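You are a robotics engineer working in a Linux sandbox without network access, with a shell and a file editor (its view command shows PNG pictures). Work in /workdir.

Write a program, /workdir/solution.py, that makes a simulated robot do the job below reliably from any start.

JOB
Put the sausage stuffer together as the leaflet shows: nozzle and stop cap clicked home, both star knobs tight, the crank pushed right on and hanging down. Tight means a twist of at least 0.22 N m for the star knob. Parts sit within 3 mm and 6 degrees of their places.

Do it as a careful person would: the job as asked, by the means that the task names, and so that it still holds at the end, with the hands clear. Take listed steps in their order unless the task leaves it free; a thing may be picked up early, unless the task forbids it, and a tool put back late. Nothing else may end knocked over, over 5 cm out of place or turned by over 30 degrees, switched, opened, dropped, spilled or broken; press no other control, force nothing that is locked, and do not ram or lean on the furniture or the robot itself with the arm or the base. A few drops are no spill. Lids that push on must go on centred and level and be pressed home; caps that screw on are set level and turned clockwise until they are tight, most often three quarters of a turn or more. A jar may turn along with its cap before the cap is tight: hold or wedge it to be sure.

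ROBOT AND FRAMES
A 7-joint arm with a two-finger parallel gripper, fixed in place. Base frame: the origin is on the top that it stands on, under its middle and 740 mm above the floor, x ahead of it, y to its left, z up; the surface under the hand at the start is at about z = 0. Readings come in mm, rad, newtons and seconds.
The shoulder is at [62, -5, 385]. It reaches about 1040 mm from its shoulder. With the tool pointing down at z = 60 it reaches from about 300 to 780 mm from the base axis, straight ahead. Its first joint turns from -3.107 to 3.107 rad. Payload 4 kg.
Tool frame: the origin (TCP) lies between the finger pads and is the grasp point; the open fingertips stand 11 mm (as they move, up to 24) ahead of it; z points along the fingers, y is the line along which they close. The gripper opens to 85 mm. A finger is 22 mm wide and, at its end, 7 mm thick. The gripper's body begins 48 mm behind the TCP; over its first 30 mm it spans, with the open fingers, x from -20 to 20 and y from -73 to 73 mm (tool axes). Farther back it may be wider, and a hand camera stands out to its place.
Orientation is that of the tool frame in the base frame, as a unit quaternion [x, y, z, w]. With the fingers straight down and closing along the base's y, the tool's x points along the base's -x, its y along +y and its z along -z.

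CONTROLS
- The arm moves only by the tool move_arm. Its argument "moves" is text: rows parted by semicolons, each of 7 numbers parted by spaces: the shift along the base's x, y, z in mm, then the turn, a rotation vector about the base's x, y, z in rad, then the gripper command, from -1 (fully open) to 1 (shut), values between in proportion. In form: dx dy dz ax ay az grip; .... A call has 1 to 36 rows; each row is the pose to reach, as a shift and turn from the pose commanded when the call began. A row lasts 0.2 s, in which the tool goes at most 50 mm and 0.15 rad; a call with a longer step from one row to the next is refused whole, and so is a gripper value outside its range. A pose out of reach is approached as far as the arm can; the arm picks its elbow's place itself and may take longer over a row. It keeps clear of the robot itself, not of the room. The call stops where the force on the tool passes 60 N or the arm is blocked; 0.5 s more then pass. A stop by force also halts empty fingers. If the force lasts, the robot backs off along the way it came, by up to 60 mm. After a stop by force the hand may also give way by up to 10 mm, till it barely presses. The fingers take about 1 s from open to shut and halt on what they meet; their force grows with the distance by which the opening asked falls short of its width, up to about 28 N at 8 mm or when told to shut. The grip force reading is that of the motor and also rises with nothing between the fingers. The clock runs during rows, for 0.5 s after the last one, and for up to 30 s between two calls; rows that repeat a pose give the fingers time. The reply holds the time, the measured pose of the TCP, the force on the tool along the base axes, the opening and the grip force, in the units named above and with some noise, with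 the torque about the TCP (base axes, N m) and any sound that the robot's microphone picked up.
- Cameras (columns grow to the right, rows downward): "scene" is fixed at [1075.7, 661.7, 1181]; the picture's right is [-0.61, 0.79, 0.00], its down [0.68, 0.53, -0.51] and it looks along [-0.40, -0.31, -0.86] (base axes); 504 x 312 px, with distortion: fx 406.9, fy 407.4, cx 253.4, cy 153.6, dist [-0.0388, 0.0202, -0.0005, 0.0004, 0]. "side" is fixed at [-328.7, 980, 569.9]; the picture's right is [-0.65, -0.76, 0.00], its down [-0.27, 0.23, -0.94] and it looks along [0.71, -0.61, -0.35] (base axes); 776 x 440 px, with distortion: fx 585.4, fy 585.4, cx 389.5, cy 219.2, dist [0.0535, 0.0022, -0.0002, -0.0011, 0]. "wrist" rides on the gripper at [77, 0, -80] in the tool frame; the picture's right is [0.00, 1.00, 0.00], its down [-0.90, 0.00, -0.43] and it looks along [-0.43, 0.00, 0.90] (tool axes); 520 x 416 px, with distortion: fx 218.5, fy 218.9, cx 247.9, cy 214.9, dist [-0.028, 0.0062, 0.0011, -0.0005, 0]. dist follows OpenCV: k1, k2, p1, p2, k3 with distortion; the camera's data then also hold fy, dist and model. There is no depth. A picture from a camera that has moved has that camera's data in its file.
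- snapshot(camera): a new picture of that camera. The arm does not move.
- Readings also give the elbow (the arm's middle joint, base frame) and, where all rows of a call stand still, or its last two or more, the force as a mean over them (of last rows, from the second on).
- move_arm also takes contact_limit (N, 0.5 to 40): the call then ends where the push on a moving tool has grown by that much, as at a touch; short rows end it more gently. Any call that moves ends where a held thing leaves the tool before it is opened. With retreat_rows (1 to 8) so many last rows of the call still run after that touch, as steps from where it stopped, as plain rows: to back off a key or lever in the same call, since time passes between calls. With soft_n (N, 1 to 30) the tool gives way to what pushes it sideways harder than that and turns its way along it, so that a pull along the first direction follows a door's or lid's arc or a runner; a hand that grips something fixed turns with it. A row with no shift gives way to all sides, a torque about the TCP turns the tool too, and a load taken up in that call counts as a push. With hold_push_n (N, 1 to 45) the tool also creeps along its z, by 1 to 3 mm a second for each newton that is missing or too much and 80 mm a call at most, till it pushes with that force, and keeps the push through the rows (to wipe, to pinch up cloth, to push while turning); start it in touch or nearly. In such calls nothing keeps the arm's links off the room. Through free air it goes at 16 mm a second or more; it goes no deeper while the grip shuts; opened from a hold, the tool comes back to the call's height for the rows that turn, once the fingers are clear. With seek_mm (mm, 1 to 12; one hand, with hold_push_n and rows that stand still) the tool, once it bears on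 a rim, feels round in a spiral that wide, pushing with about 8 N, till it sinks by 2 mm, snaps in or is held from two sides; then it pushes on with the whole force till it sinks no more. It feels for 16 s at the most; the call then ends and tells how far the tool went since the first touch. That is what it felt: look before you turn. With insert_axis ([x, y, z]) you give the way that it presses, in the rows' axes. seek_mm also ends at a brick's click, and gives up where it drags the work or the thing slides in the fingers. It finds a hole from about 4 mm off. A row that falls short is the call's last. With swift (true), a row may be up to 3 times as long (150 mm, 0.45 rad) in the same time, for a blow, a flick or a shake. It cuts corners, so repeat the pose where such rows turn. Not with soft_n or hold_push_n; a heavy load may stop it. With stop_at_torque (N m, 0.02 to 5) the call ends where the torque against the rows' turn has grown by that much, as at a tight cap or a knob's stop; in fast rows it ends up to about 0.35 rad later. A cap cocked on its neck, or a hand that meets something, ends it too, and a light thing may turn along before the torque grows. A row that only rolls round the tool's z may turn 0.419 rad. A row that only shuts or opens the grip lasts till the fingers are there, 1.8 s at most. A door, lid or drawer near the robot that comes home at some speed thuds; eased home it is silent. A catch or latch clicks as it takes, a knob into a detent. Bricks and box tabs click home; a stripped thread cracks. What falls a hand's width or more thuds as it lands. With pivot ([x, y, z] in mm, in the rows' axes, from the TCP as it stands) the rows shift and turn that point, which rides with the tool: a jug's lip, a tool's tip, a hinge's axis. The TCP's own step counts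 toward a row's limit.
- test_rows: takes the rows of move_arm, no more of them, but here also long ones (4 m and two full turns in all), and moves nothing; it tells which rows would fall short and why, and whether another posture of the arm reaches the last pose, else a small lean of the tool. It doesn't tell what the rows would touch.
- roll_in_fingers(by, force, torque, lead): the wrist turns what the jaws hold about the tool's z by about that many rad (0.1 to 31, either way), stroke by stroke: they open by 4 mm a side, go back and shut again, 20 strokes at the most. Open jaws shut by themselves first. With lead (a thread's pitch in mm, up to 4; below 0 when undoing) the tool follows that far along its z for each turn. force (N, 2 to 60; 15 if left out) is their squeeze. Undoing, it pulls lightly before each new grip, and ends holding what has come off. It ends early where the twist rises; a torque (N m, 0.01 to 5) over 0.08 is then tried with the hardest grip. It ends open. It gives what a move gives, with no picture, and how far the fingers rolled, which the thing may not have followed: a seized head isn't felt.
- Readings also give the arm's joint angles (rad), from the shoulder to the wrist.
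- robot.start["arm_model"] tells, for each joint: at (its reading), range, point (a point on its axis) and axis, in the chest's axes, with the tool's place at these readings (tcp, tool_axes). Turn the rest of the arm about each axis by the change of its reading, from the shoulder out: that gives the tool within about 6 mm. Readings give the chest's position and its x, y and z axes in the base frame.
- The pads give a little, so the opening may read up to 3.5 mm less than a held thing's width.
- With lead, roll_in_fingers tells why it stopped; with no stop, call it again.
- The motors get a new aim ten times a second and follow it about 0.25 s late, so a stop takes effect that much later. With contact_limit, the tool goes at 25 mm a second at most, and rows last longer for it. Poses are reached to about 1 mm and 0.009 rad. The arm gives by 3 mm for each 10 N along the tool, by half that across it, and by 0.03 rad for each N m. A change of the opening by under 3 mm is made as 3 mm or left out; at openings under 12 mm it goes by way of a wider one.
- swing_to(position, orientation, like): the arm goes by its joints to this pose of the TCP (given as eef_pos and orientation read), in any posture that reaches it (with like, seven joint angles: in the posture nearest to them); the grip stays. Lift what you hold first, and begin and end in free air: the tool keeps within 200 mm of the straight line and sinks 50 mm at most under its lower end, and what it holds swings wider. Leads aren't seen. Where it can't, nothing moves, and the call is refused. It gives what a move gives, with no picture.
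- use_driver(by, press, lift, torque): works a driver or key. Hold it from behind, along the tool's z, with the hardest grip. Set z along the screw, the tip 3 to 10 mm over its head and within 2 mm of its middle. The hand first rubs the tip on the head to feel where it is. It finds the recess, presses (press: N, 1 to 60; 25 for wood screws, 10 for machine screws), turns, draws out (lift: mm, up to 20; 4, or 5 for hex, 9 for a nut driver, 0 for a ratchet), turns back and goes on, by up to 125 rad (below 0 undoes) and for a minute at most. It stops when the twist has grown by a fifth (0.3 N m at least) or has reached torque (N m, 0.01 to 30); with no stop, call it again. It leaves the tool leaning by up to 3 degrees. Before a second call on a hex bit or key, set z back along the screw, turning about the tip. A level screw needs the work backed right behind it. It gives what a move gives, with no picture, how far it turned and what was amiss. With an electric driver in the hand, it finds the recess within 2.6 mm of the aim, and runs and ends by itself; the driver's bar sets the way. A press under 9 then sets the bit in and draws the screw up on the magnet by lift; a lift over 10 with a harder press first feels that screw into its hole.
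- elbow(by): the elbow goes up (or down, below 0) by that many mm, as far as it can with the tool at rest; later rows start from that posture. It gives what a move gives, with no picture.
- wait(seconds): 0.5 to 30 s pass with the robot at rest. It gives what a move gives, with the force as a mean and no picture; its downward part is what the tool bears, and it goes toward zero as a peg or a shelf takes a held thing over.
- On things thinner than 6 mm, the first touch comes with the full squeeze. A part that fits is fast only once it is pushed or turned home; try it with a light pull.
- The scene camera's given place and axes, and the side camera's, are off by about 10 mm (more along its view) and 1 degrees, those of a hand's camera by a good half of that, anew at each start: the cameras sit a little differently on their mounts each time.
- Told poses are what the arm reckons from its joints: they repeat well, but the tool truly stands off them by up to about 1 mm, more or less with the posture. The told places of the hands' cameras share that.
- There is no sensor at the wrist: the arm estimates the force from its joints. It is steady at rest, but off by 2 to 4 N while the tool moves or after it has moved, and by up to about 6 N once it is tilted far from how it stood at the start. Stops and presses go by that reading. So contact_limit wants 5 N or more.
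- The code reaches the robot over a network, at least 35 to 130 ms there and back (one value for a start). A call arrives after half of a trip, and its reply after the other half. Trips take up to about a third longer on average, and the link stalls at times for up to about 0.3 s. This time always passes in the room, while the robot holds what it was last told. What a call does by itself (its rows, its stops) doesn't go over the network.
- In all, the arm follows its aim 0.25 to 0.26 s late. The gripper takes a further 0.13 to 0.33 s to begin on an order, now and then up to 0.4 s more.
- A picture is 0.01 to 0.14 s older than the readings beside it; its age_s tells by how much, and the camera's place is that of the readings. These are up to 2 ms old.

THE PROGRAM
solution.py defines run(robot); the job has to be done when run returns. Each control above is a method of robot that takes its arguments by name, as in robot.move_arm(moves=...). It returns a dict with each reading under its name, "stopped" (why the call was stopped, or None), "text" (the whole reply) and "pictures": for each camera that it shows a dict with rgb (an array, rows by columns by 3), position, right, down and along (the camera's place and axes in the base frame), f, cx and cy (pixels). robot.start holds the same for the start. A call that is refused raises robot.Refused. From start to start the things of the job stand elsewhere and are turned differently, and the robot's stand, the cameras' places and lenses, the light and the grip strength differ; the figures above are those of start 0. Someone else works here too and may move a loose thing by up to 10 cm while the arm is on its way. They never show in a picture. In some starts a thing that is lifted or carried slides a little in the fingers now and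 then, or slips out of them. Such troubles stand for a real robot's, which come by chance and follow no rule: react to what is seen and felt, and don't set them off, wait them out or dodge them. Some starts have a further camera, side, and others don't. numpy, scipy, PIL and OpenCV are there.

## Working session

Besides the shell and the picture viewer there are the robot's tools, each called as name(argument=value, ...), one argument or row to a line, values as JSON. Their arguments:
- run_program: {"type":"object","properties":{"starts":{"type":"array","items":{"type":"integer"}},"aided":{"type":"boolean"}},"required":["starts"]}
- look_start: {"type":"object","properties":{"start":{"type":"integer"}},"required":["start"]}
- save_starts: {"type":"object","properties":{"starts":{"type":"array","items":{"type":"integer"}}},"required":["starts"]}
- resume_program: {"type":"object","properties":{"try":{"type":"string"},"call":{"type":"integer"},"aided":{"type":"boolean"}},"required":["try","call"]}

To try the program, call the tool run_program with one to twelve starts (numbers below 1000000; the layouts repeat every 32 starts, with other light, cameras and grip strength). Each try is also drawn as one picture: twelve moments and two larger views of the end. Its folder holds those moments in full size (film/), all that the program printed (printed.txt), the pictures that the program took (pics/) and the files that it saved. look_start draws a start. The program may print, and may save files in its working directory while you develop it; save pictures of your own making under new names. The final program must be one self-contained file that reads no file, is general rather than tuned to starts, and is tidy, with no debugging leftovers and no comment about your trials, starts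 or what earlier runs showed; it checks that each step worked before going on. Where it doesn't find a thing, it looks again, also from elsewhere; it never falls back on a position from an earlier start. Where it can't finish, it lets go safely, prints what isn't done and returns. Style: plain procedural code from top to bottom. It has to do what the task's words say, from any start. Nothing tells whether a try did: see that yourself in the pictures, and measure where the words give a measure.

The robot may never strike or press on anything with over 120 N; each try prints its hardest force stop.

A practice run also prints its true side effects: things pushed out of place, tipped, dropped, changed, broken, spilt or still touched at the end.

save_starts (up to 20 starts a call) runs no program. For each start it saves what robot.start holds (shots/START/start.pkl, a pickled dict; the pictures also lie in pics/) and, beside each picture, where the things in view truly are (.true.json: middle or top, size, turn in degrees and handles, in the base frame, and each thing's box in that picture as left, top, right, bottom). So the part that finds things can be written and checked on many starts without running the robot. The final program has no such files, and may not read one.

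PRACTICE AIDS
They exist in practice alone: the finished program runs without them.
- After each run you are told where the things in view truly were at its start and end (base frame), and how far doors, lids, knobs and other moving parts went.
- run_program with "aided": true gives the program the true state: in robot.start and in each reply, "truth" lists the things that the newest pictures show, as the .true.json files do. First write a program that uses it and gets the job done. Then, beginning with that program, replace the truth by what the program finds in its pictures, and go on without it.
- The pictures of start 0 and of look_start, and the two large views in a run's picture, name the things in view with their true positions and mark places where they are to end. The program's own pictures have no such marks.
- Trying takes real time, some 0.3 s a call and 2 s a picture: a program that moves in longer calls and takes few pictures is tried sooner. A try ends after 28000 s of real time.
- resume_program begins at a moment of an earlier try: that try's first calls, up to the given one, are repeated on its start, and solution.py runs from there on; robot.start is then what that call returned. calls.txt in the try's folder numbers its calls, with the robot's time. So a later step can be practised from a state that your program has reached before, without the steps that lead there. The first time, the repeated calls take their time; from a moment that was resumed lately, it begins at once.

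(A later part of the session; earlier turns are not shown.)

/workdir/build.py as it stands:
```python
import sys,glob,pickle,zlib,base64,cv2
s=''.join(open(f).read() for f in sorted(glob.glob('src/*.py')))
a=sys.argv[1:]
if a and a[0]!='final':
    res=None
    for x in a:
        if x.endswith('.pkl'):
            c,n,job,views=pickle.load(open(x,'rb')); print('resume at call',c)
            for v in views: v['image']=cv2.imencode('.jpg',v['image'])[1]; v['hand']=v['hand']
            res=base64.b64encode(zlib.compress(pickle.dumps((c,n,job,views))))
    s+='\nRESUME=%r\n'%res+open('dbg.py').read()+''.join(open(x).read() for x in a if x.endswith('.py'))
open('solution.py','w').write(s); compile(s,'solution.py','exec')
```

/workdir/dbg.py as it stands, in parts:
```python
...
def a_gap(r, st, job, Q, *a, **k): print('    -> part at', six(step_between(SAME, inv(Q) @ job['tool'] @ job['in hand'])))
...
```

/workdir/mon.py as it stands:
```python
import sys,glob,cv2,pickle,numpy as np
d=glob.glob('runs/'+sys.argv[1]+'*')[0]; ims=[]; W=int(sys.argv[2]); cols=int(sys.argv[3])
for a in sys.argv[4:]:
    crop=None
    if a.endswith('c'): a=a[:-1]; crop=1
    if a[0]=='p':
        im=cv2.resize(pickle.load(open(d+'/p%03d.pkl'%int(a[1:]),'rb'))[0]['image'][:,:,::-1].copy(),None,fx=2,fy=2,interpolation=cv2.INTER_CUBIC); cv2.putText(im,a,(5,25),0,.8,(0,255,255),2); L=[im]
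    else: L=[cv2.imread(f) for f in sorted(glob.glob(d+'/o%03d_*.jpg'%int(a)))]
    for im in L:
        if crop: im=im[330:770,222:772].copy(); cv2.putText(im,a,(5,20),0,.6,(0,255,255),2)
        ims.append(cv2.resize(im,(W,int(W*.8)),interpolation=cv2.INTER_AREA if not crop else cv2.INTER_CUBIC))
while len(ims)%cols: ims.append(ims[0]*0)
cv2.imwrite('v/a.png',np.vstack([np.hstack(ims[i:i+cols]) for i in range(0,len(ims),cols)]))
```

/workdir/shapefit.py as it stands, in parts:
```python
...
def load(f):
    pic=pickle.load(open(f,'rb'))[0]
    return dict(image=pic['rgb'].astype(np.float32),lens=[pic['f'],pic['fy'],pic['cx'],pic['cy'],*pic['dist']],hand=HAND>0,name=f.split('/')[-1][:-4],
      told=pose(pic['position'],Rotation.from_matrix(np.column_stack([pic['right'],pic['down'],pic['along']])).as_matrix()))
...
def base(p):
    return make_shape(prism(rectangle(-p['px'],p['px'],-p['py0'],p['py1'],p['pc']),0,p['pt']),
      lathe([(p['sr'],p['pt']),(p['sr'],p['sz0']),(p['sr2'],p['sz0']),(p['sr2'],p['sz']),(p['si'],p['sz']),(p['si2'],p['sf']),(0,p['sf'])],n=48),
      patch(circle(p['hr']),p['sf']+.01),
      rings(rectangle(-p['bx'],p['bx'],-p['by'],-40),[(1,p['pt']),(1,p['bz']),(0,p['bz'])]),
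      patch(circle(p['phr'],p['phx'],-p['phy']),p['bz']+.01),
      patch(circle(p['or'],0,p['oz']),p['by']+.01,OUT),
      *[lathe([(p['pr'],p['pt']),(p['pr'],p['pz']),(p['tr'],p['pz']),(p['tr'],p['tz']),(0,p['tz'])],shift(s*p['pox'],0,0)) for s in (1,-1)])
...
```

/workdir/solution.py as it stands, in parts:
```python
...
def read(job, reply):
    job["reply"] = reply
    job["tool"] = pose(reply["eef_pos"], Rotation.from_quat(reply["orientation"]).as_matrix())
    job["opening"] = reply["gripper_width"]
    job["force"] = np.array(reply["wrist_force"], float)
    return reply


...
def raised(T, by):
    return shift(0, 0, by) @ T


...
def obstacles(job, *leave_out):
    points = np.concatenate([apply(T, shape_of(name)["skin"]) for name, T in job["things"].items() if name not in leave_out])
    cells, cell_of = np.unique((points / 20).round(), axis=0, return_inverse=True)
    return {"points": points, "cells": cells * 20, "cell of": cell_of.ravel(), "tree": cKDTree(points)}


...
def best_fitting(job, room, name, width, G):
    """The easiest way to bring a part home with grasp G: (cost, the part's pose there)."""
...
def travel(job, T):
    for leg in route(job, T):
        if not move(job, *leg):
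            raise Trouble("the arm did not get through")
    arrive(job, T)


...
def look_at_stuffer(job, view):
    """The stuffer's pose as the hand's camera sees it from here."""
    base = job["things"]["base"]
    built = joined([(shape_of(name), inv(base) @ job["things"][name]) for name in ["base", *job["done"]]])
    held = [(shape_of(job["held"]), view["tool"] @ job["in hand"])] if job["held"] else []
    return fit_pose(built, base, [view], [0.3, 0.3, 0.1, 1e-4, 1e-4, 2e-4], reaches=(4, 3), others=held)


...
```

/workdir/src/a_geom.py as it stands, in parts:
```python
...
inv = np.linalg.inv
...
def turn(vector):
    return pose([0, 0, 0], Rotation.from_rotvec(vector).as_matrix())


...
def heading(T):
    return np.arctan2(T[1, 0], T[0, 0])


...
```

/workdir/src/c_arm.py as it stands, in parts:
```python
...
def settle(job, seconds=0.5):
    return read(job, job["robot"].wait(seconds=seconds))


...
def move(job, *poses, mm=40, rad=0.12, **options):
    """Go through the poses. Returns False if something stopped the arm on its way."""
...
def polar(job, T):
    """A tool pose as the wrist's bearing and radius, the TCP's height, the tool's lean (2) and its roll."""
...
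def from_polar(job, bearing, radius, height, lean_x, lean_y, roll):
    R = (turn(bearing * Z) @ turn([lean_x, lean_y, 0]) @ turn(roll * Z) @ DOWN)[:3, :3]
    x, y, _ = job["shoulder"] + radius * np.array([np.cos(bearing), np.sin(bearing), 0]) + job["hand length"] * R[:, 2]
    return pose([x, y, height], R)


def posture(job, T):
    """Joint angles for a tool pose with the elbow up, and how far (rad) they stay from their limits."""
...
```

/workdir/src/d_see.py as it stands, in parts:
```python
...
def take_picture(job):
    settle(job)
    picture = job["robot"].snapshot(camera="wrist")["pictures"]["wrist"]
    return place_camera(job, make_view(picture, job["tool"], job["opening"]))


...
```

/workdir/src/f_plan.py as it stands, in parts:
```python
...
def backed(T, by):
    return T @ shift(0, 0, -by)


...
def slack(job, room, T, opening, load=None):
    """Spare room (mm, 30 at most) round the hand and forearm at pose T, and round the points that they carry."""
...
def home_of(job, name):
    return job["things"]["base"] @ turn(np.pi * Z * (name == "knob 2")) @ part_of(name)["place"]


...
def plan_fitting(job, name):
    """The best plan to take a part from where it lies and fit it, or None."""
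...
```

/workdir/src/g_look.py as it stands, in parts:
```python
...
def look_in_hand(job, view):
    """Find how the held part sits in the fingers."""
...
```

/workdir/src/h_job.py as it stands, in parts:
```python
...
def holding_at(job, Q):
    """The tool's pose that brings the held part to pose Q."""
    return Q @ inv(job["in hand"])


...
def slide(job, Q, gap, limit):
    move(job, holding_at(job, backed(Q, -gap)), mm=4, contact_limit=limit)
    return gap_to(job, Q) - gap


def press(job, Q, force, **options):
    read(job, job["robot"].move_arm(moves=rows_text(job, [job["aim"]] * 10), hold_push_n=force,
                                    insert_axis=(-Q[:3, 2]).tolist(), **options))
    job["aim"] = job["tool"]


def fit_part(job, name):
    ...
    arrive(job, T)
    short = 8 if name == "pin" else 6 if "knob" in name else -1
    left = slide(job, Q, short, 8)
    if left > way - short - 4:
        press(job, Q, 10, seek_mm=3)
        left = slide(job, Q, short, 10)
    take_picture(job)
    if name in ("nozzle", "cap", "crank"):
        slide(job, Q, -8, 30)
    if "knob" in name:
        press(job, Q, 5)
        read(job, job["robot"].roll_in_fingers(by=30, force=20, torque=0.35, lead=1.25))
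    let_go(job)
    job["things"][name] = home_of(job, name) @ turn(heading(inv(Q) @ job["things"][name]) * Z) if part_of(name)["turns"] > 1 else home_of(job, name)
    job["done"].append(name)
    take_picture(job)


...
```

View /workdir/v/a.png

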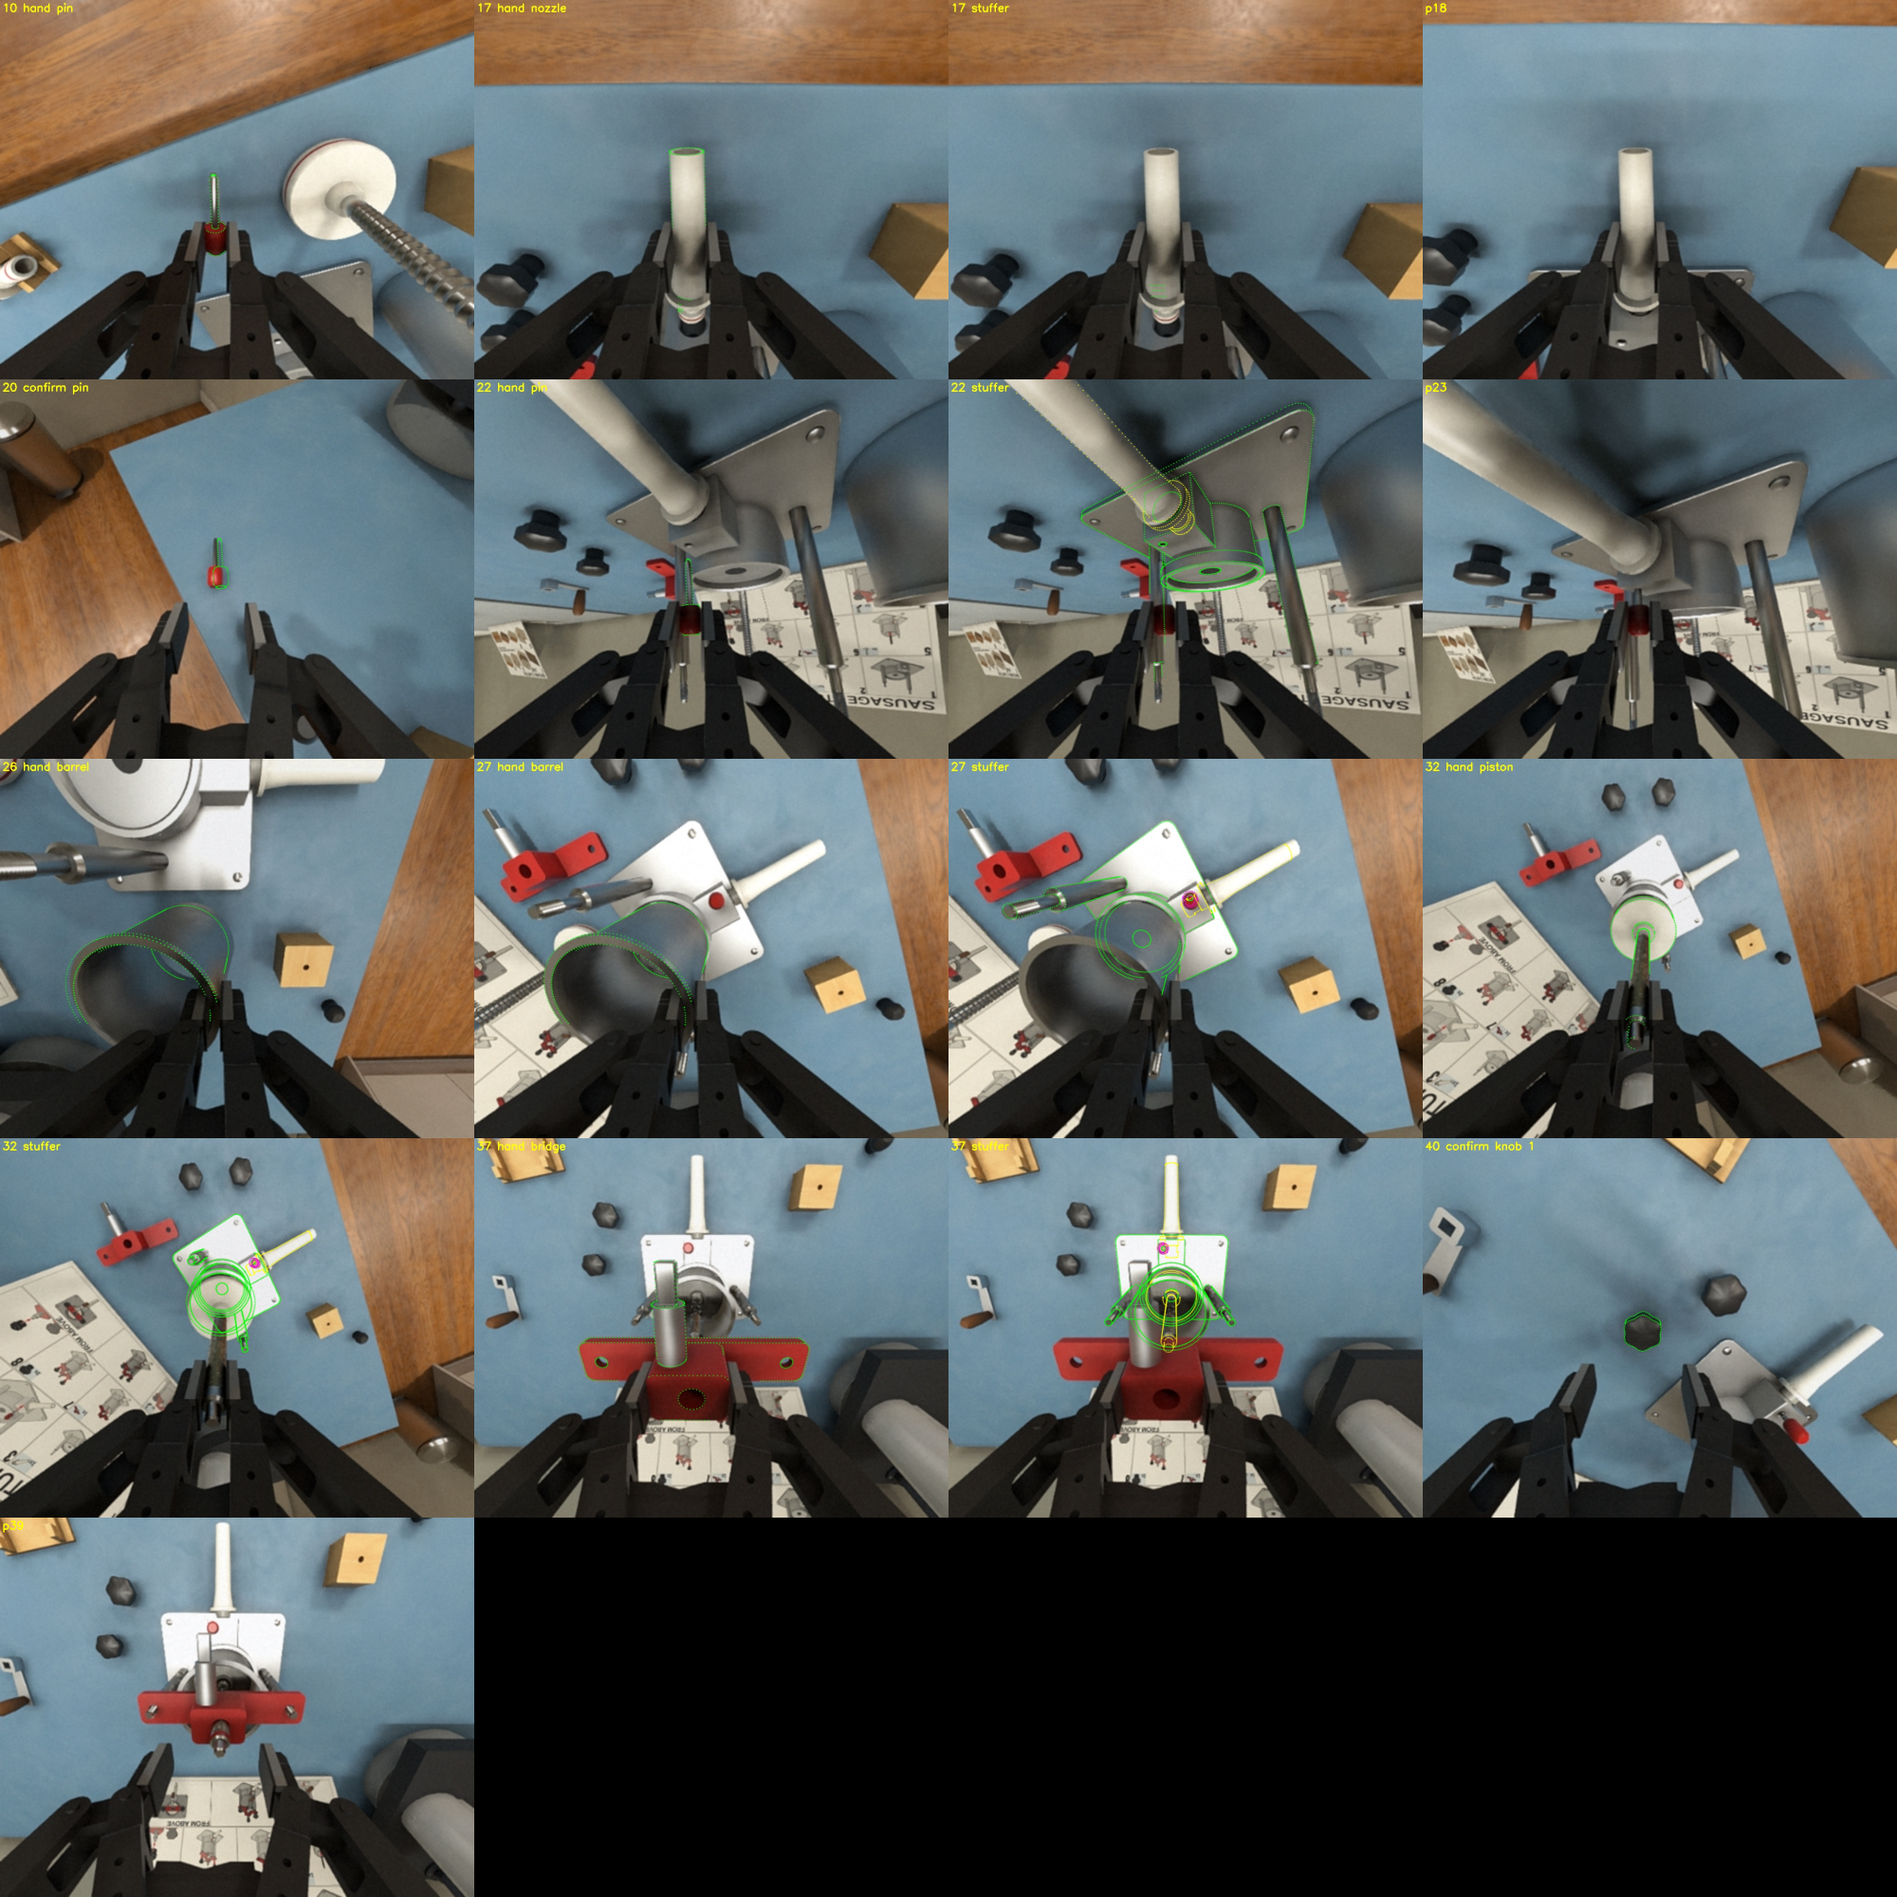

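```bash
cd /workdir && sed -n 96,108p runs/010_start14/calls.txt && cat > mkstate.py <<'E'
import sys,pickle,glob
d=glob.glob('runs/'+sys.argv[1]+'*')[0]; n=int(sys.argv[2]); call=int(sys.argv[3])
view,job,truth=pickle.load(open(d+'/p%03d.pkl'%n,'rb')); views=pickle.load(open(sorted(glob.glob(d+'/state_*.pkl'))[0],'rb'))[3]
pickle.dump((call,n,job,views),open('st.pkl','wb'))
E
cat > x1.py <<'E'
VERBOSE=True
def work(job):
    r=settle(job); print(r['text']); 
    Q=home_of(job,'nozzle'); Q=Q@turn(heading(inv(Q)@job['tool']@job['in hand'])*Z)
    slide(job,Q,2,10); settle(job); a_gap(0,0,job,Q)
    for g in (0,-3,-6,-9,-12):
        move(job,holding_at(job,backed(Q,-g)),mm=2); settle(job); a_gap(0,0,job,Q)
    print(job['reply']['text'])
    look_in_hand(job,take_picture(job))
    press(job,Q,30); print(job['reply']['text'])
    settle(job)
    look_in_hand(job,take_picture(job)); a_gap(0,0,job,Q)
E
python3 mkstate.py 010 17 99 && python3 build.py st.pkl x1.py
```

```text
96 190.4 s move_arm
97 191.5 s move_arm
98 192.6 s wait
99 192.6 s snapshot
100 193.8 s move_arm
101 194.6 s move_arm
102 196.6 s move_arm
103 197.7 s wait
104 197.7 s snapshot
105 199.5 s move_arm
106 201.1 s move_arm
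107 202.1 s wait
108 203.7 s move_arm
resume at call 99
```

resume_program(
  try="010_start14",
  call=101,
  aided=true,
)

```text
start 14: the program ran to its end; ended at 216 s after 19 calls; force stops 0; side effects: stuffer nozzle is still touched; picture: runs/011_start14/film.png
truly, at the start (base frame, mm): locking pin middle [438.0, -427.0, 8.0], turned 159.0 degrees; stuffer barrel middle [275.0, -235.0, 50.0], turned -150.0 degrees; stuffer piston middle [352.0, -396.0, 89.0], turned 121.0 degrees; gearbox bridge middle [591.0, -125.0, 22.0], turned 80.0 degrees; stuffer crank middle [775.0, -204.0, 29.0], turned 173.0 degrees; stuffer nozzle middle [674.0, -413.0, 26.0], turned 99.0 degrees; star knob middle [559.0, -336.0, 15.0], turned -38.0 degrees; star knob middle [593.0, -264.0, 15.0], turned 36.0 degrees; round stop cap middle [165.0, -431.0, 14.0], turned 93.0 degrees; leaflet middle [394.0, 104.0, 133.0], turned 0.0 degrees
truly, at the end (base frame, mm): locking pin middle [15.0, -423.0, 8.0], turned 61.0 degrees; stuffer barrel middle [275.0, -235.0, 50.0], turned -150.0 degrees; stuffer piston middle [458.0, -80.0, 89.0], turned 178.0 degrees; gearbox bridge middle [591.0, -125.0, 22.0], turned 80.0 degrees; stuffer crank middle [775.0, -204.0, 29.0], turned 173.0 degrees; stuffer nozzle middle [420.0, -337.0, 27.0], turned -1.0 degrees; star knob middle [559.0, -336.0, 15.0], turned -38.0 degrees; star knob middle [593.0, -264.0, 15.0], turned 36.0 degrees; round stop cap middle [165.0, -431.0, 14.0], turned 93.0 degrees; pin block middle [250.0, -370.0, 20.0], turned 0.0 degrees; nozzle rest middle [671.0, -414.0, 13.0], turned 9.0 degrees; leaflet middle [394.0, 104.0, 133.0], turned 0.0 degrees
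#103 move_arm {} t=201 F=[-1.1 -9.1 -2. ] M=[-0.52, 0.07, -0.08] w=20.4 
   #104 wait {} t=202 F=[-1.2 -9.  -2. ] M=[-0.53, 0.05, -0.08] w=20.4 
    -> part at [-0.6 -0.0 8.2 | -0.8 0.1 0.2]
   #105 move_arm {} t=203 F=[ -0.8 -11.5  -2.9] M=[-0.54, 0.06, -0.01] w=20.4 
   #106 wait {} t=204 F=[ -0.9 -11.5  -2.9] M=[-0.54, 0.05, -0.01] w=20.4 
    -> part at [-0.5 0.2 7.5 | -1.2 -0.1 0.2]
   #107 move_arm {} t=205 F=[-2.4 -9.2  0. ] M=[0.1, -0.12, 0.03] w=20.4 heard: snap
   #108 wait {} t=206 F=[-2.5 -9.2  0.6] M=[0.12, -0.12, 0.02] w=20.4 
    -> part at [-0.7 0.2 0.0 | -0.5 0.1 0.1]
   #109 move_arm {} t=207 F=[ -1.8 -12.   -2.1] M=[0.04, -0.01, -0.03] w=20.4 
   #110 wait {} t=208 F=[ -1.8 -12.   -2. ] M=[0.05, 0.03, -0.03] w=20.4 
    -> part at [-0.7 0.2 -0.6 | -0.9 -0.1 0.2]
   #111 move_arm {} t=209 F=[ -2.2 -15.9  -3.1] M=[0.07, 0.02, -0.01] w=20.4 
   #112 wait {} t=210 F=[ -2.2 -15.9  -3.1] M=[0.04, 0.05, 0.01] w=20.4 
    -> part at [-0.7 0.3 -0.6 | -1.0 -0.3 0.2]
time_s: 209.8
eef_pos: [421.0, -340.3, 41.7]
orientation: [-0.705, 0.709, -0.006, -0.007]
wrist_force: [-2.2, -15.9, -3.1]
mean force: [-2.26, -15.84, -3.18]
wrist_torque: [0.04, 0.05, 0.01]
gripper_width: 20.4
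gripper_force: 30.5
joint angles: [-0.681, 0.955, 0.108, 1.695, -0.155, 0.489, -0.696]
elbow: [323.9, -220.1, 626.9]
chest position: [0.0, 0.0, 384.8]
chest axes: [[1.0, 0.0, 0.0], [0.0, 1.0, 0.0], [0.0, 0.0, 1.0]]
   #113 wait {} t=211 F=[ -2.2 -15.7  -3.3] M=[0.01, 0.0, 0.04] w=20.4 
  in hand nozzle pic 18 [0.65, 0.68] [0.5 -0.6 -0.2 | 0.0 -1.3 -0.3] w=20.4
   #115 move_arm {'hold_push_n': 30} t=214 F=[ -1.7 -30.1  -6.3] M=[0.04, -0.02, 0.02] w=20.4 
    -> part at [-0.0 0.9 -0.6 | -0.9 -0.2 0.4]
time_s: 213.8
eef_pos: [421.0, -339.6, 42.0]
orientation: [-0.703, 0.711, -0.014, -0.013]
wrist_force: [-1.7, -30.1, -6.3]
mean force: [-1.79, -28.44, -5.81]
wrist_torque: [0.04, -0.02, 0.02]
gripper_width: 20.4
gripper_force: 31.0
joint angles: [-0.665, 0.949, 0.12, 1.716, -0.159, 0.457, -0.709]
elbow: [325.9, -215.0, 629.1]
joints allow a turn about the tool's z of: [3.142, -4.887]
chest position: [0.0, 0.0, 384.8]
chest axes: [[1.0, 0.0, -0.0001], [0.0, 1.0, 0.0], [0.0001, 0.0, 1.0]]
   #116 wait {} t=215 F=[ -1.9 -30.2  -6.4] M=[0.03, -0.05, 0.02] w=20.4 
   #117 wait {} t=216 F=[ -1.8 -30.2  -6.3] M=[0.05, -0.05, 0.03] w=20.4 
  in hand nozzle pic 19 [0.67, 0.71] [0.4 0.1 0.1 | -0.0 -0.9 -0.1] w=20.4
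    -> part at [-0.2 1.4 -0.2 | 0.1 -0.1 0.4]
calls 118 pictures 19 real 269 s
```

```bash
cd /workdir
cat > x1.py <<'E'
VERBOSE=False
def work(job):
    r=settle(job); job['aim']=job['tool']; job['grip']=1; print('width',job['opening'])
    name='knob 1'; job['held'],job['in hand']=name,inv(job['tool'])@job['things'][name]
    move(job,raised(job['aim'],40),mm=12); look_in_hand(job,take_picture(job))
    Q=best_fitting(job,obstacles(job,name),name,36,inv(job['in hand']))[1]
    travel(job,holding_at(job,backed(Q,-27)))
    view=take_picture(job); look_in_hand(job,view); base,_=look_at_stuffer(job,view); Q=base@inv(job['things']['base'])@Q
    move(job,holding_at(job,backed(Q,-19)),mm=5)
    slide(job,Q,0,6); press(job,Q,5); take_picture(job)
    for k in range(3):
        read(job,job['robot'].roll_in_fingers(by=12,force=20,torque=0.3,lead=1.25)); a_gap(0,0,job,Q); print(job['reply']['text'].split('chest axes')[1][60:])
        job['aim']=job['tool']; take_picture(job)
E
python3 mkstate.py 010 40 236 && python3 build.py st.pkl x1.py
```

```text
resume at call 236
```

resume_program(
  try="010_start14",
  call=236,
  aided=true,
)

```text
start 14: the program ran to its end; ended at 566 s after 23 calls; force stops 0; side effects: none; picture: runs/012_start14/film.png
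truly, at the start (base frame, mm): locking pin middle [438.0, -427.0, 8.0], turned 159.0 degrees; stuffer barrel middle [275.0, -235.0, 50.0], turned -150.0 degrees; stuffer piston middle [352.0, -396.0, 89.0], turned 121.0 degrees; gearbox bridge middle [591.0, -125.0, 22.0], turned 80.0 degrees; stuffer crank middle [775.0, -204.0, 29.0], turned 173.0 degrees; stuffer nozzle middle [674.0, -413.0, 26.0], turned 99.0 degrees; star knob middle [559.0, -336.0, 15.0], turned -38.0 degrees; star knob middle [593.0, -264.0, 15.0], turned 36.0 degrees; round stop cap middle [165.0, -431.0, 14.0], turned 93.0 degrees; leaflet middle [394.0, 104.0, 133.0], turned 0.0 degrees
truly, at the end (base frame, mm): locking pin middle [432.0, -290.0, 53.0], turned -161.0 degrees; stuffer barrel middle [421.0, -220.0, 102.0], turned -180.0 degrees; stuffer piston middle [420.0, -220.0, 141.0], turned 162.0 degrees; gearbox bridge middle [419.0, -248.0, 174.0], turned 0.0 degrees; stuffer crank middle [775.0, -204.0, 29.0], turned 173.0 degrees; stuffer nozzle middle [420.0, -345.0, 25.0], turned 4.0 degrees; star knob middle [559.0, -336.0, 15.0], turned -38.0 degrees; star knob middle [486.0, -220.0, 175.0], turned 171.0 degrees; round stop cap middle [165.0, -431.0, 14.0], turned 93.0 degrees; nozzle rest middle [671.0, -414.0, 13.0], turned 9.0 degrees; pin block middle [250.0, -370.0, 20.0], turned 0.0 degrees; leaflet middle [394.0, 104.0, 133.0], turned 0.0 degrees
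width 38.1
  in hand knob 1 pic 41 [0.53, 0.92] [-0.7 0.5 -0.9 | -0.2 -0.1 1.3] w=38.1
  in hand knob 1 pic 42 [0.42, 0.91] [-0.1 0.0 -0.1 | 0.2 0.3 0.4] w=38.1
  stuffer pic 42 0.48 [-0.5 -0.1 0.1 | 0.0 -0.0 0.0]
   #247 move_arm {'contact_limit': 6} t=384 F=[-1.1  0.6  3.3] M=[-0.09, -0.24, -0.01] w=38.1 stopped in row 5: the force on the tool changed by as much as was asked; the commanded pose now lies on the row's line, as far along as the tool got
    -> part at [-0.3 0.3 8.6 | -0.0 -0.0 -0.1]
   #248 move_arm {'hold_push_n': 5} t=386 F=[-0.7  0.5  3.2] M=[-0.1, -0.23, -0.01] w=38.1 
    -> part at [-0.3 0.3 8.6 | -0.0 -0.0 -0.1]
   #251 roll_in_fingers {'by': 12, 'force': 20, 'torque': 0.3, 'lead': 1.25} t=438 F=[ 2.  -0.7  0.1] M=[0.08, 0.23, -0.08] w=55.7 fingers rolled: 12.008 / strokes: 5
    -> part at [-1.2 0.9 6.9 | 0.3 1.3 -147.7]
s rolled: 12.008
strokes: 5
   #254 roll_in_fingers {'by': 12, 'force': 20, 'torque': 0.3, 'lead': 1.25} t=502 F=[ 0.  -0.1 -0.9] M=[0.02, -0.18, 0.1] w=56.3 fingers rolled: 12.008 / strokes: 5
    -> part at [-1.0 0.4 5.0 | 0.0 0.8 -115.4]
s rolled: 12.008
strokes: 5
   #257 roll_in_fingers {'by': 12, 'force': 20, 'torque': 0.3, 'lead': 1.25} t=565 F=[ 0.9 -1.5 -0.7] M=[0.01, 0.11, -0.04] w=56.3 fingers rolled: 12.008 / strokes: 6
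    -> part at [-0.5 0.6 3.4 | 0.9 1.2 -83.5]
s rolled: 12.008
strokes: 6
calls 259 pictures 46 real 578 s
```

```bash
cd /workdir && cat > x1.py <<'E'
VERBOSE=False
def work(job):
    r=settle(job); job['aim']=job['tool']; job['grip']=1-56/42.5
    Q=home_of(job,'knob 1')
    move(job,raised(job['aim'],-3))
    for k in range(3):
        read(job,job['robot'].roll_in_fingers(by=6,force=20,torque=0.3,lead=1.5)); a_gap(0,0,job,Q); print(job['reply']['text'].split('chest axes')[1][60:])
        job['aim']=job['tool']
    take_picture(job)
    move(job,raised(job['aim'],60)); job['held']=None; job['things']['knob 1']=Q; job['done'].append('knob 1')
    for name in ('cap','crank'): fit_part(job,name)
E
python3 - <<'E'
s=open('src/h_job.py').read()
s=s.replace('''        slide(job, Q, -8, 30)
''','''        press(job, Q, 10)
        press(job, Q, 18)
        press(job, Q, 28)
''')
open('src/h_job.py','w').write(s)
E
python3 mkstate.py 010 40 259 && python3 - <<'E'
import pickle
c,n,job,views=pickle.load(open('st.pkl','rb')); job=pickle.load(open('runs/012_start14/p046.pkl','rb'))[1]; pickle.dump((259,46,job,views),open('st.pkl','wb'))
E
python3 build.py st.pkl x1.py; tail -2 runs/012_start14/calls.txt
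```

```text
resume at call 259
258 566.0 s wait
259 566.1 s snapshot
```

resume_program(
  try="012_start14",
  call=259,
  aided=true,
)

```text
start 14: the program ran to its end; ended at 696 s after 62 calls; force stops 0; side effects: none; picture: runs/013_start14/film.png
truly, at the start (base frame, mm): locking pin middle [438.0, -427.0, 8.0], turned 159.0 degrees; stuffer barrel middle [275.0, -235.0, 50.0], turned -150.0 degrees; stuffer piston middle [352.0, -396.0, 89.0], turned 121.0 degrees; gearbox bridge middle [591.0, -125.0, 22.0], turned 80.0 degrees; stuffer crank middle [775.0, -204.0, 29.0], turned 173.0 degrees; stuffer nozzle middle [674.0, -413.0, 26.0], turned 99.0 degrees; star knob middle [559.0, -336.0, 15.0], turned -38.0 degrees; star knob middle [593.0, -264.0, 15.0], turned 36.0 degrees; round stop cap middle [165.0, -431.0, 14.0], turned 93.0 degrees; leaflet middle [394.0, 104.0, 133.0], turned 0.0 degrees
truly, at the end (base frame, mm): locking pin middle [432.0, -290.0, 53.0], turned -161.0 degrees; stuffer barrel middle [421.0, -220.0, 102.0], turned -180.0 degrees; stuffer piston middle [421.0, -220.0, 142.0], turned 167.0 degrees; gearbox bridge middle [421.0, -247.0, 176.0], turned 0.0 degrees; stuffer crank middle [641.0, -120.0, 29.0], turned 150.0 degrees; stuffer nozzle middle [420.0, -345.0, 25.0], turned 4.0 degrees; star knob middle [559.0, -336.0, 15.0], turned -38.0 degrees; star knob middle [486.0, -220.0, 174.0], turned -97.0 degrees; round stop cap middle [422.0, -220.0, 235.0], turned 139.0 degrees; leaflet middle [394.0, 104.0, 133.0], turned 0.0 degrees; nozzle rest middle [671.0, -414.0, 13.0], turned 9.0 degrees
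rokes: 2
stopped: the twist at the wrist rose to the torque asked for
== cap (call 267, 468 s real)
 plan cap cost 0.2 lean 0>0 width 26 opening 48
  confirm cap pic 48 [0.61, 0.95] [-0.6 1.0 -0.0 | -0.0 -0.0 -0.2]
   #277 move_arm {'contact_limit': 12} t=639 F=[0.2 0.2 2.7] M=[-0.17, 0.08, 0.13] w=47.9 
  in hand cap pic 49 [0.63, 0.89] [0.0 -0.1 -1.2 | 0.2 -0.6 0.0] w=26.3
  in hand cap pic 50 [0.62, 0.87] [0.3 0.1 -0.5 | 0.1 -0.4 0.0] w=26.3
  stuffer pic 50 0.45 [0.7 0.1 0.1 | -0.0 0.0 -0.0]
   #289 move_arm {'contact_limit': 8} t=654 F=[ 1.2 -1.4  0. ] M=[-0.12, -0.28, 0.01] w=26.3 heard: snap / stopped in row 5: the force on the tool changed by as much as was asked; the commanded pose now lies on the row's line, as far along as the tool got
    -> part at [1.0 0.5 3.7 | -0.1 -0.0 0.1]
   #292 move_arm {'hold_push_n': 10} t=658 F=[-0.3 -0.2  9.1] M=[-0.12, -0.27, 0.02] w=26.3 
    -> part at [1.3 0.6 3.6 | -0.0 -0.1 0.1]
   #293 move_arm {'hold_push_n': 18} t=661 F=[-3.   1.3 17.1] M=[-0.09, -0.29, 0.02] w=26.3 
    -> part at [1.4 0.5 3.6 | 0.0 -0.4 0.1]
   #294 move_arm {'hold_push_n': 28} t=663 F=[-5.   3.  26.8] M=[0.02, -0.1, 0.09] w=26.3 
    -> part at [1.8 0.1 2.6 | 0.1 -0.6 0.1]
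== crank (call 299, 551 s real)
 plan crank None
 plan crank cost 2.5 lean 12>12 width 22 opening 44
  confirm crank pic 53 [0.56, 0.88] [-1.6 -0.3 0.3 | -0.0 -0.1 -0.7]
   #308 move_arm {'contact_limit': 12} t=681 F=[ 0.8 -1.1  3.6] M=[0.02, 0.26, -0.02] w=43.7 
  in hand crank pic 54 [0.54, 0.84] [0.1 0.3 -0.7 | 0.0 0.4 0.2] w=22.1
  in hand crank pic 55 [0.55, 0.8] [0.1 -0.1 -0.2 | 0.1 0.0 -0.1] w=22.1
   #318 move_arm {'contact_limit': 6} t=693 F=[-0.7  0.2  3.7] M=[-0.23, 0.0, -0.09] w=22.1 
 plan crank cost 2.1 lean 55>35 width 22 opening 44
k
    for name in ('cap','crank'): fit_part(job,name)
                                 ~~~~~~~~^^^^^^^^^^
  File "solution.py", line 1193, in g
    r = f(*a, **k)
  File "solution.py", line 1113, in fit_part
    plan = hover(job, name, plan_fitting)
  File "solution.py", line 1050, in hover
    travel(job, backed(plan["from"] @ plan["grasp"], 70))
    ~~~~~~^^^^^^^^^^^^^^^^^^^^^^^^^^^^^^^^^^^^^^^^^^^^^^^
  File "solution.py", line 1193, in g
    r = f(*a, **k)
  File "solution.py", line 945, in travel
    for leg in route(job, T):
               ~~~~~^^^^^^^^
  File "solution.py", line 767, in route
    raise Trouble("no clear way for the hand")
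<run_path>.Trouble: no clear way for the hand

calls 321 pictures 55 real 598 s
```

```bash
cd /workdir && head -16 runs/013_start14/printed.txt | cut -c1-300; python3 mon.py 012 450 4 42c p43c p44c p46c && cp v/a.png v/b.png && python3 mon.py 013 450 4 p47c 50c p51c p52c 53c 54c p52 && python3 -c "
import cv2,numpy as np
cv2.imwrite('v/a.png',np.vstack([cv2.imread('v/b.png'),cv2.imread('v/a.png')]))"
```

```text
   #262 roll_in_fingers {'by': 6, 'force': 20, 'torque': 0.3, 'lead': 1.5} t=598 F=[2.  1.3 0.2] M=[-0.12, -0.1, -0.09] w=56.0 fingers rolled: 4.294 / strokes: 4 / stopped: the twist at the wrist rose to the torque asked for
    -> part at [-1.4 -0.9 -0.1 | 0.6 1.4 -81.9]
s rolled: 4.294
strokes: 4
stopped: the twist at the wrist rose to the torque asked for
   #263 roll_in_fingers {'by': 6, 'force': 20, 'torque': 0.3, 'lead': 1.5} t=611 F=[ 0.7 -0.2  0.3] M=[-0.13, 0.02, 0.03] w=55.2 fingers rolled: 0.035 / strokes: 2 / stopped: the twist at the wrist rose to the torque asked for
    -> part at [-1.8 -1.0 -0.3 | 0.9 1.2 -92.6]
s rolled: 0.035
strokes: 2
stopped: the twist at the wrist rose to the torque asked for
   #264 roll_in_fingers {'by': 6, 'force': 20, 'torque': 0.3, 'lead': 1.5} t=624 F=[ 0.8 -0.3 -1.6] M=[-0.07, 0.07, 0.18] w=55.2 fingers rolled: 0.035 / strokes: 2 / stopped: the twist at the wrist rose to the torque asked for
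    -> part at [-2.2 -1.0 -0.2 | 0.9 1.3 -98.3]
s rolled: 0.035
strokes: 2
stopped: the twist at the wrist rose to the torque asked for
== cap (call 267, 468 s real)
```

View /workdir/v/a.png

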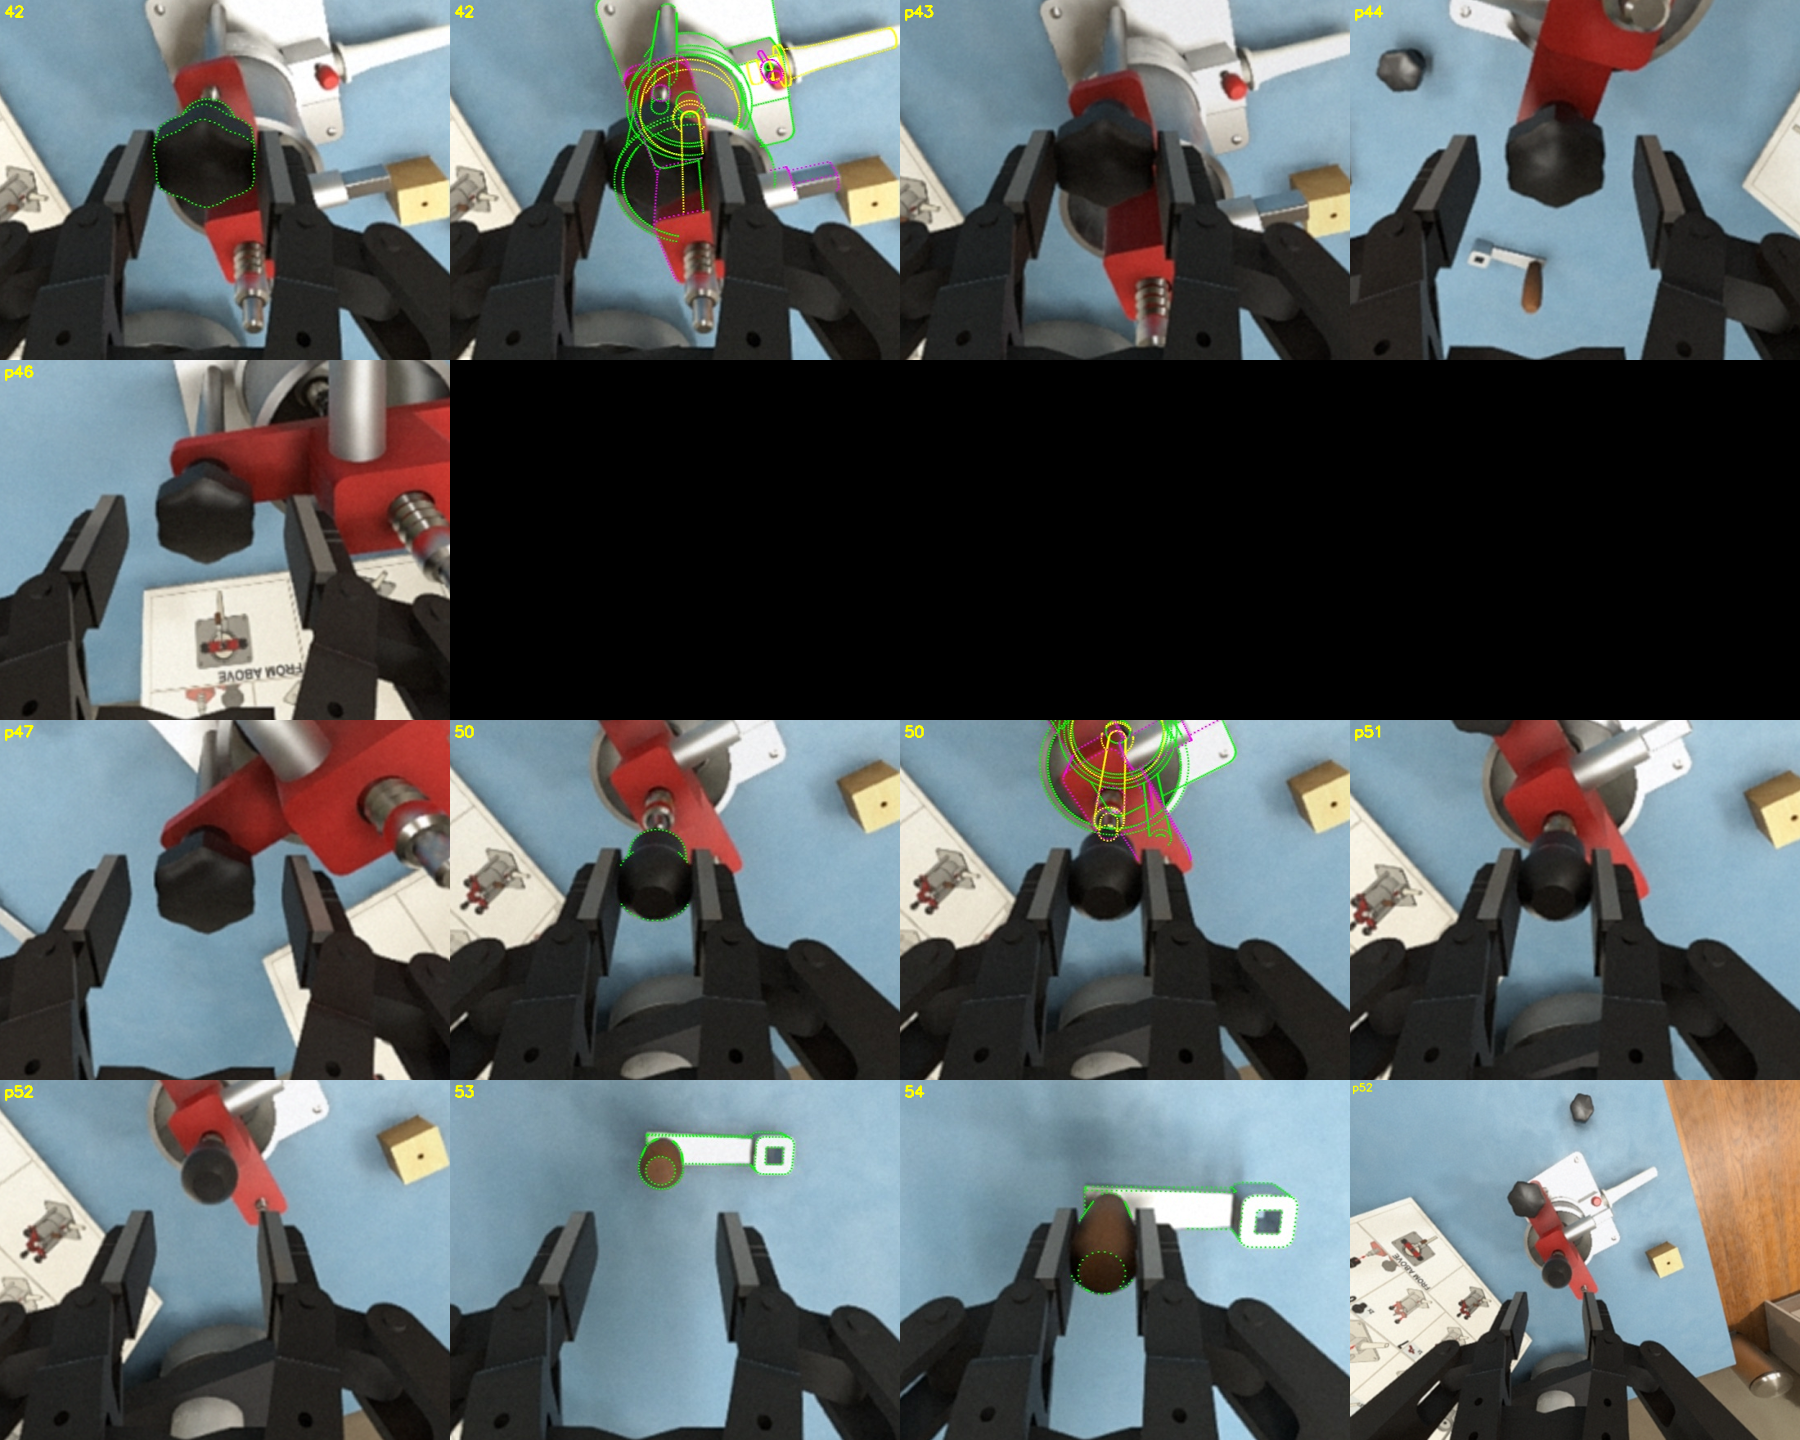

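```bash
cd /workdir
cat > t2.py <<'E'
from off import *
np.set_printoptions(precision=2,suppress=True,linewidth=200)
view,job,truth=pickle.load(open('runs/013_start14/p055.pkl','rb'))
job['things']['crank']=raised(job['tool']@job['in hand'],-15); job['held']=None; job['aim']=backed(raised(job['tool'],-15),60); job['opening']=42
p=plan_fitting(job,'crank'); B=backed(p['from']@p['grasp'],70); A=job['aim']; room=obstacles(job)
print(polar(job,A),polar(job,B),posture(job,A),posture(job,B),slack(job,room,A,42),slack(job,room,B,42))
for h in (0,60,120,180,240): print(h,posture(job,raised(B,h)),slack(job,room,raised(B,h),42))
a,b=polar(job,raised(A,200)),polar(job,raised(B,200))
for pl in np.linspace(a,b,9): T=from_polar(job,*pl); print(posture(job,T),slack(job,room,T,42))
E
python3 t2.py
```

```text
[ -0.1  531.16 111.11  -0.09  -0.19  -0.41] [ -0.81 588.74  64.26   0.92   0.28   1.86] (array([-0.1 ,  0.88,  0.  ,  1.54,  0.17,  0.53, -0.55]), np.float64(0.9865901849007321)) (array([-0.81,  1.3 ,  0.  ,  1.22, -0.98,  1.24,  2.51]), np.float64(0.5443887535474672)) 30 6.322838800758859
0 (array([-0.81,  1.3 ,  0.  ,  1.22, -0.98,  1.24,  2.51]), np.float64(0.5443887535474672)) 6.322838800758859
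60 (array([-0.81,  1.18,  0.  ,  1.27, -0.96,  1.27,  2.45]), np.float64(0.6011080025766868)) -2.0
120 (array([-0.81,  1.07,  0.  ,  1.3 , -0.94,  1.32,  2.38]), np.float64(0.6735883973371335)) 6.874001663952326
180 (array([-0.81,  0.97,  0.  ,  1.29, -0.92,  1.38,  2.3 ]), np.float64(0.6572214282077313)) 30
240 (array([-0.81,  0.88,  0.  ,  1.26, -0.91,  1.46,  2.2 ]), np.float64(0.5841471721632365)) 30
(array([-0.1 ,  0.6 ,  0.  ,  1.35,  0.1 ,  1.  , -0.46]), np.float64(1.0399909790046402)) 30
(array([-0.19,  0.62,  0.  ,  1.32, -0.05,  1.07, -0.11]), np.float64(0.975198247042139)) 30
(array([-0.28,  0.65,  0.  ,  1.3 , -0.18,  1.12,  0.23]), np.float64(0.9184055281372336)) 30
(array([-0.37,  0.68,  0.  ,  1.3 , -0.32,  1.17,  0.57]), np.float64(0.869420204598526)) 30
(array([-0.45,  0.71,  0.  ,  1.29, -0.45,  1.22,  0.9 ]), np.float64(0.8260835512814271)) 30
(array([-0.54,  0.76,  0.  ,  1.3 , -0.57,  1.26,  1.24]), np.float64(0.7848888591307406)) 30
(array([-0.63,  0.81,  0.  ,  1.3 , -0.69,  1.3 ,  1.58]), np.float64(0.741695764567337)) 30
(array([-0.72,  0.87,  0.  ,  1.3 , -0.81,  1.35,  1.92]), np.float64(0.692487447299339)) 30
(array([-0.81,  0.94,  0.  ,  1.29, -0.92,  1.41,  2.26]), np.float64(0.634048761256047)) 30
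```

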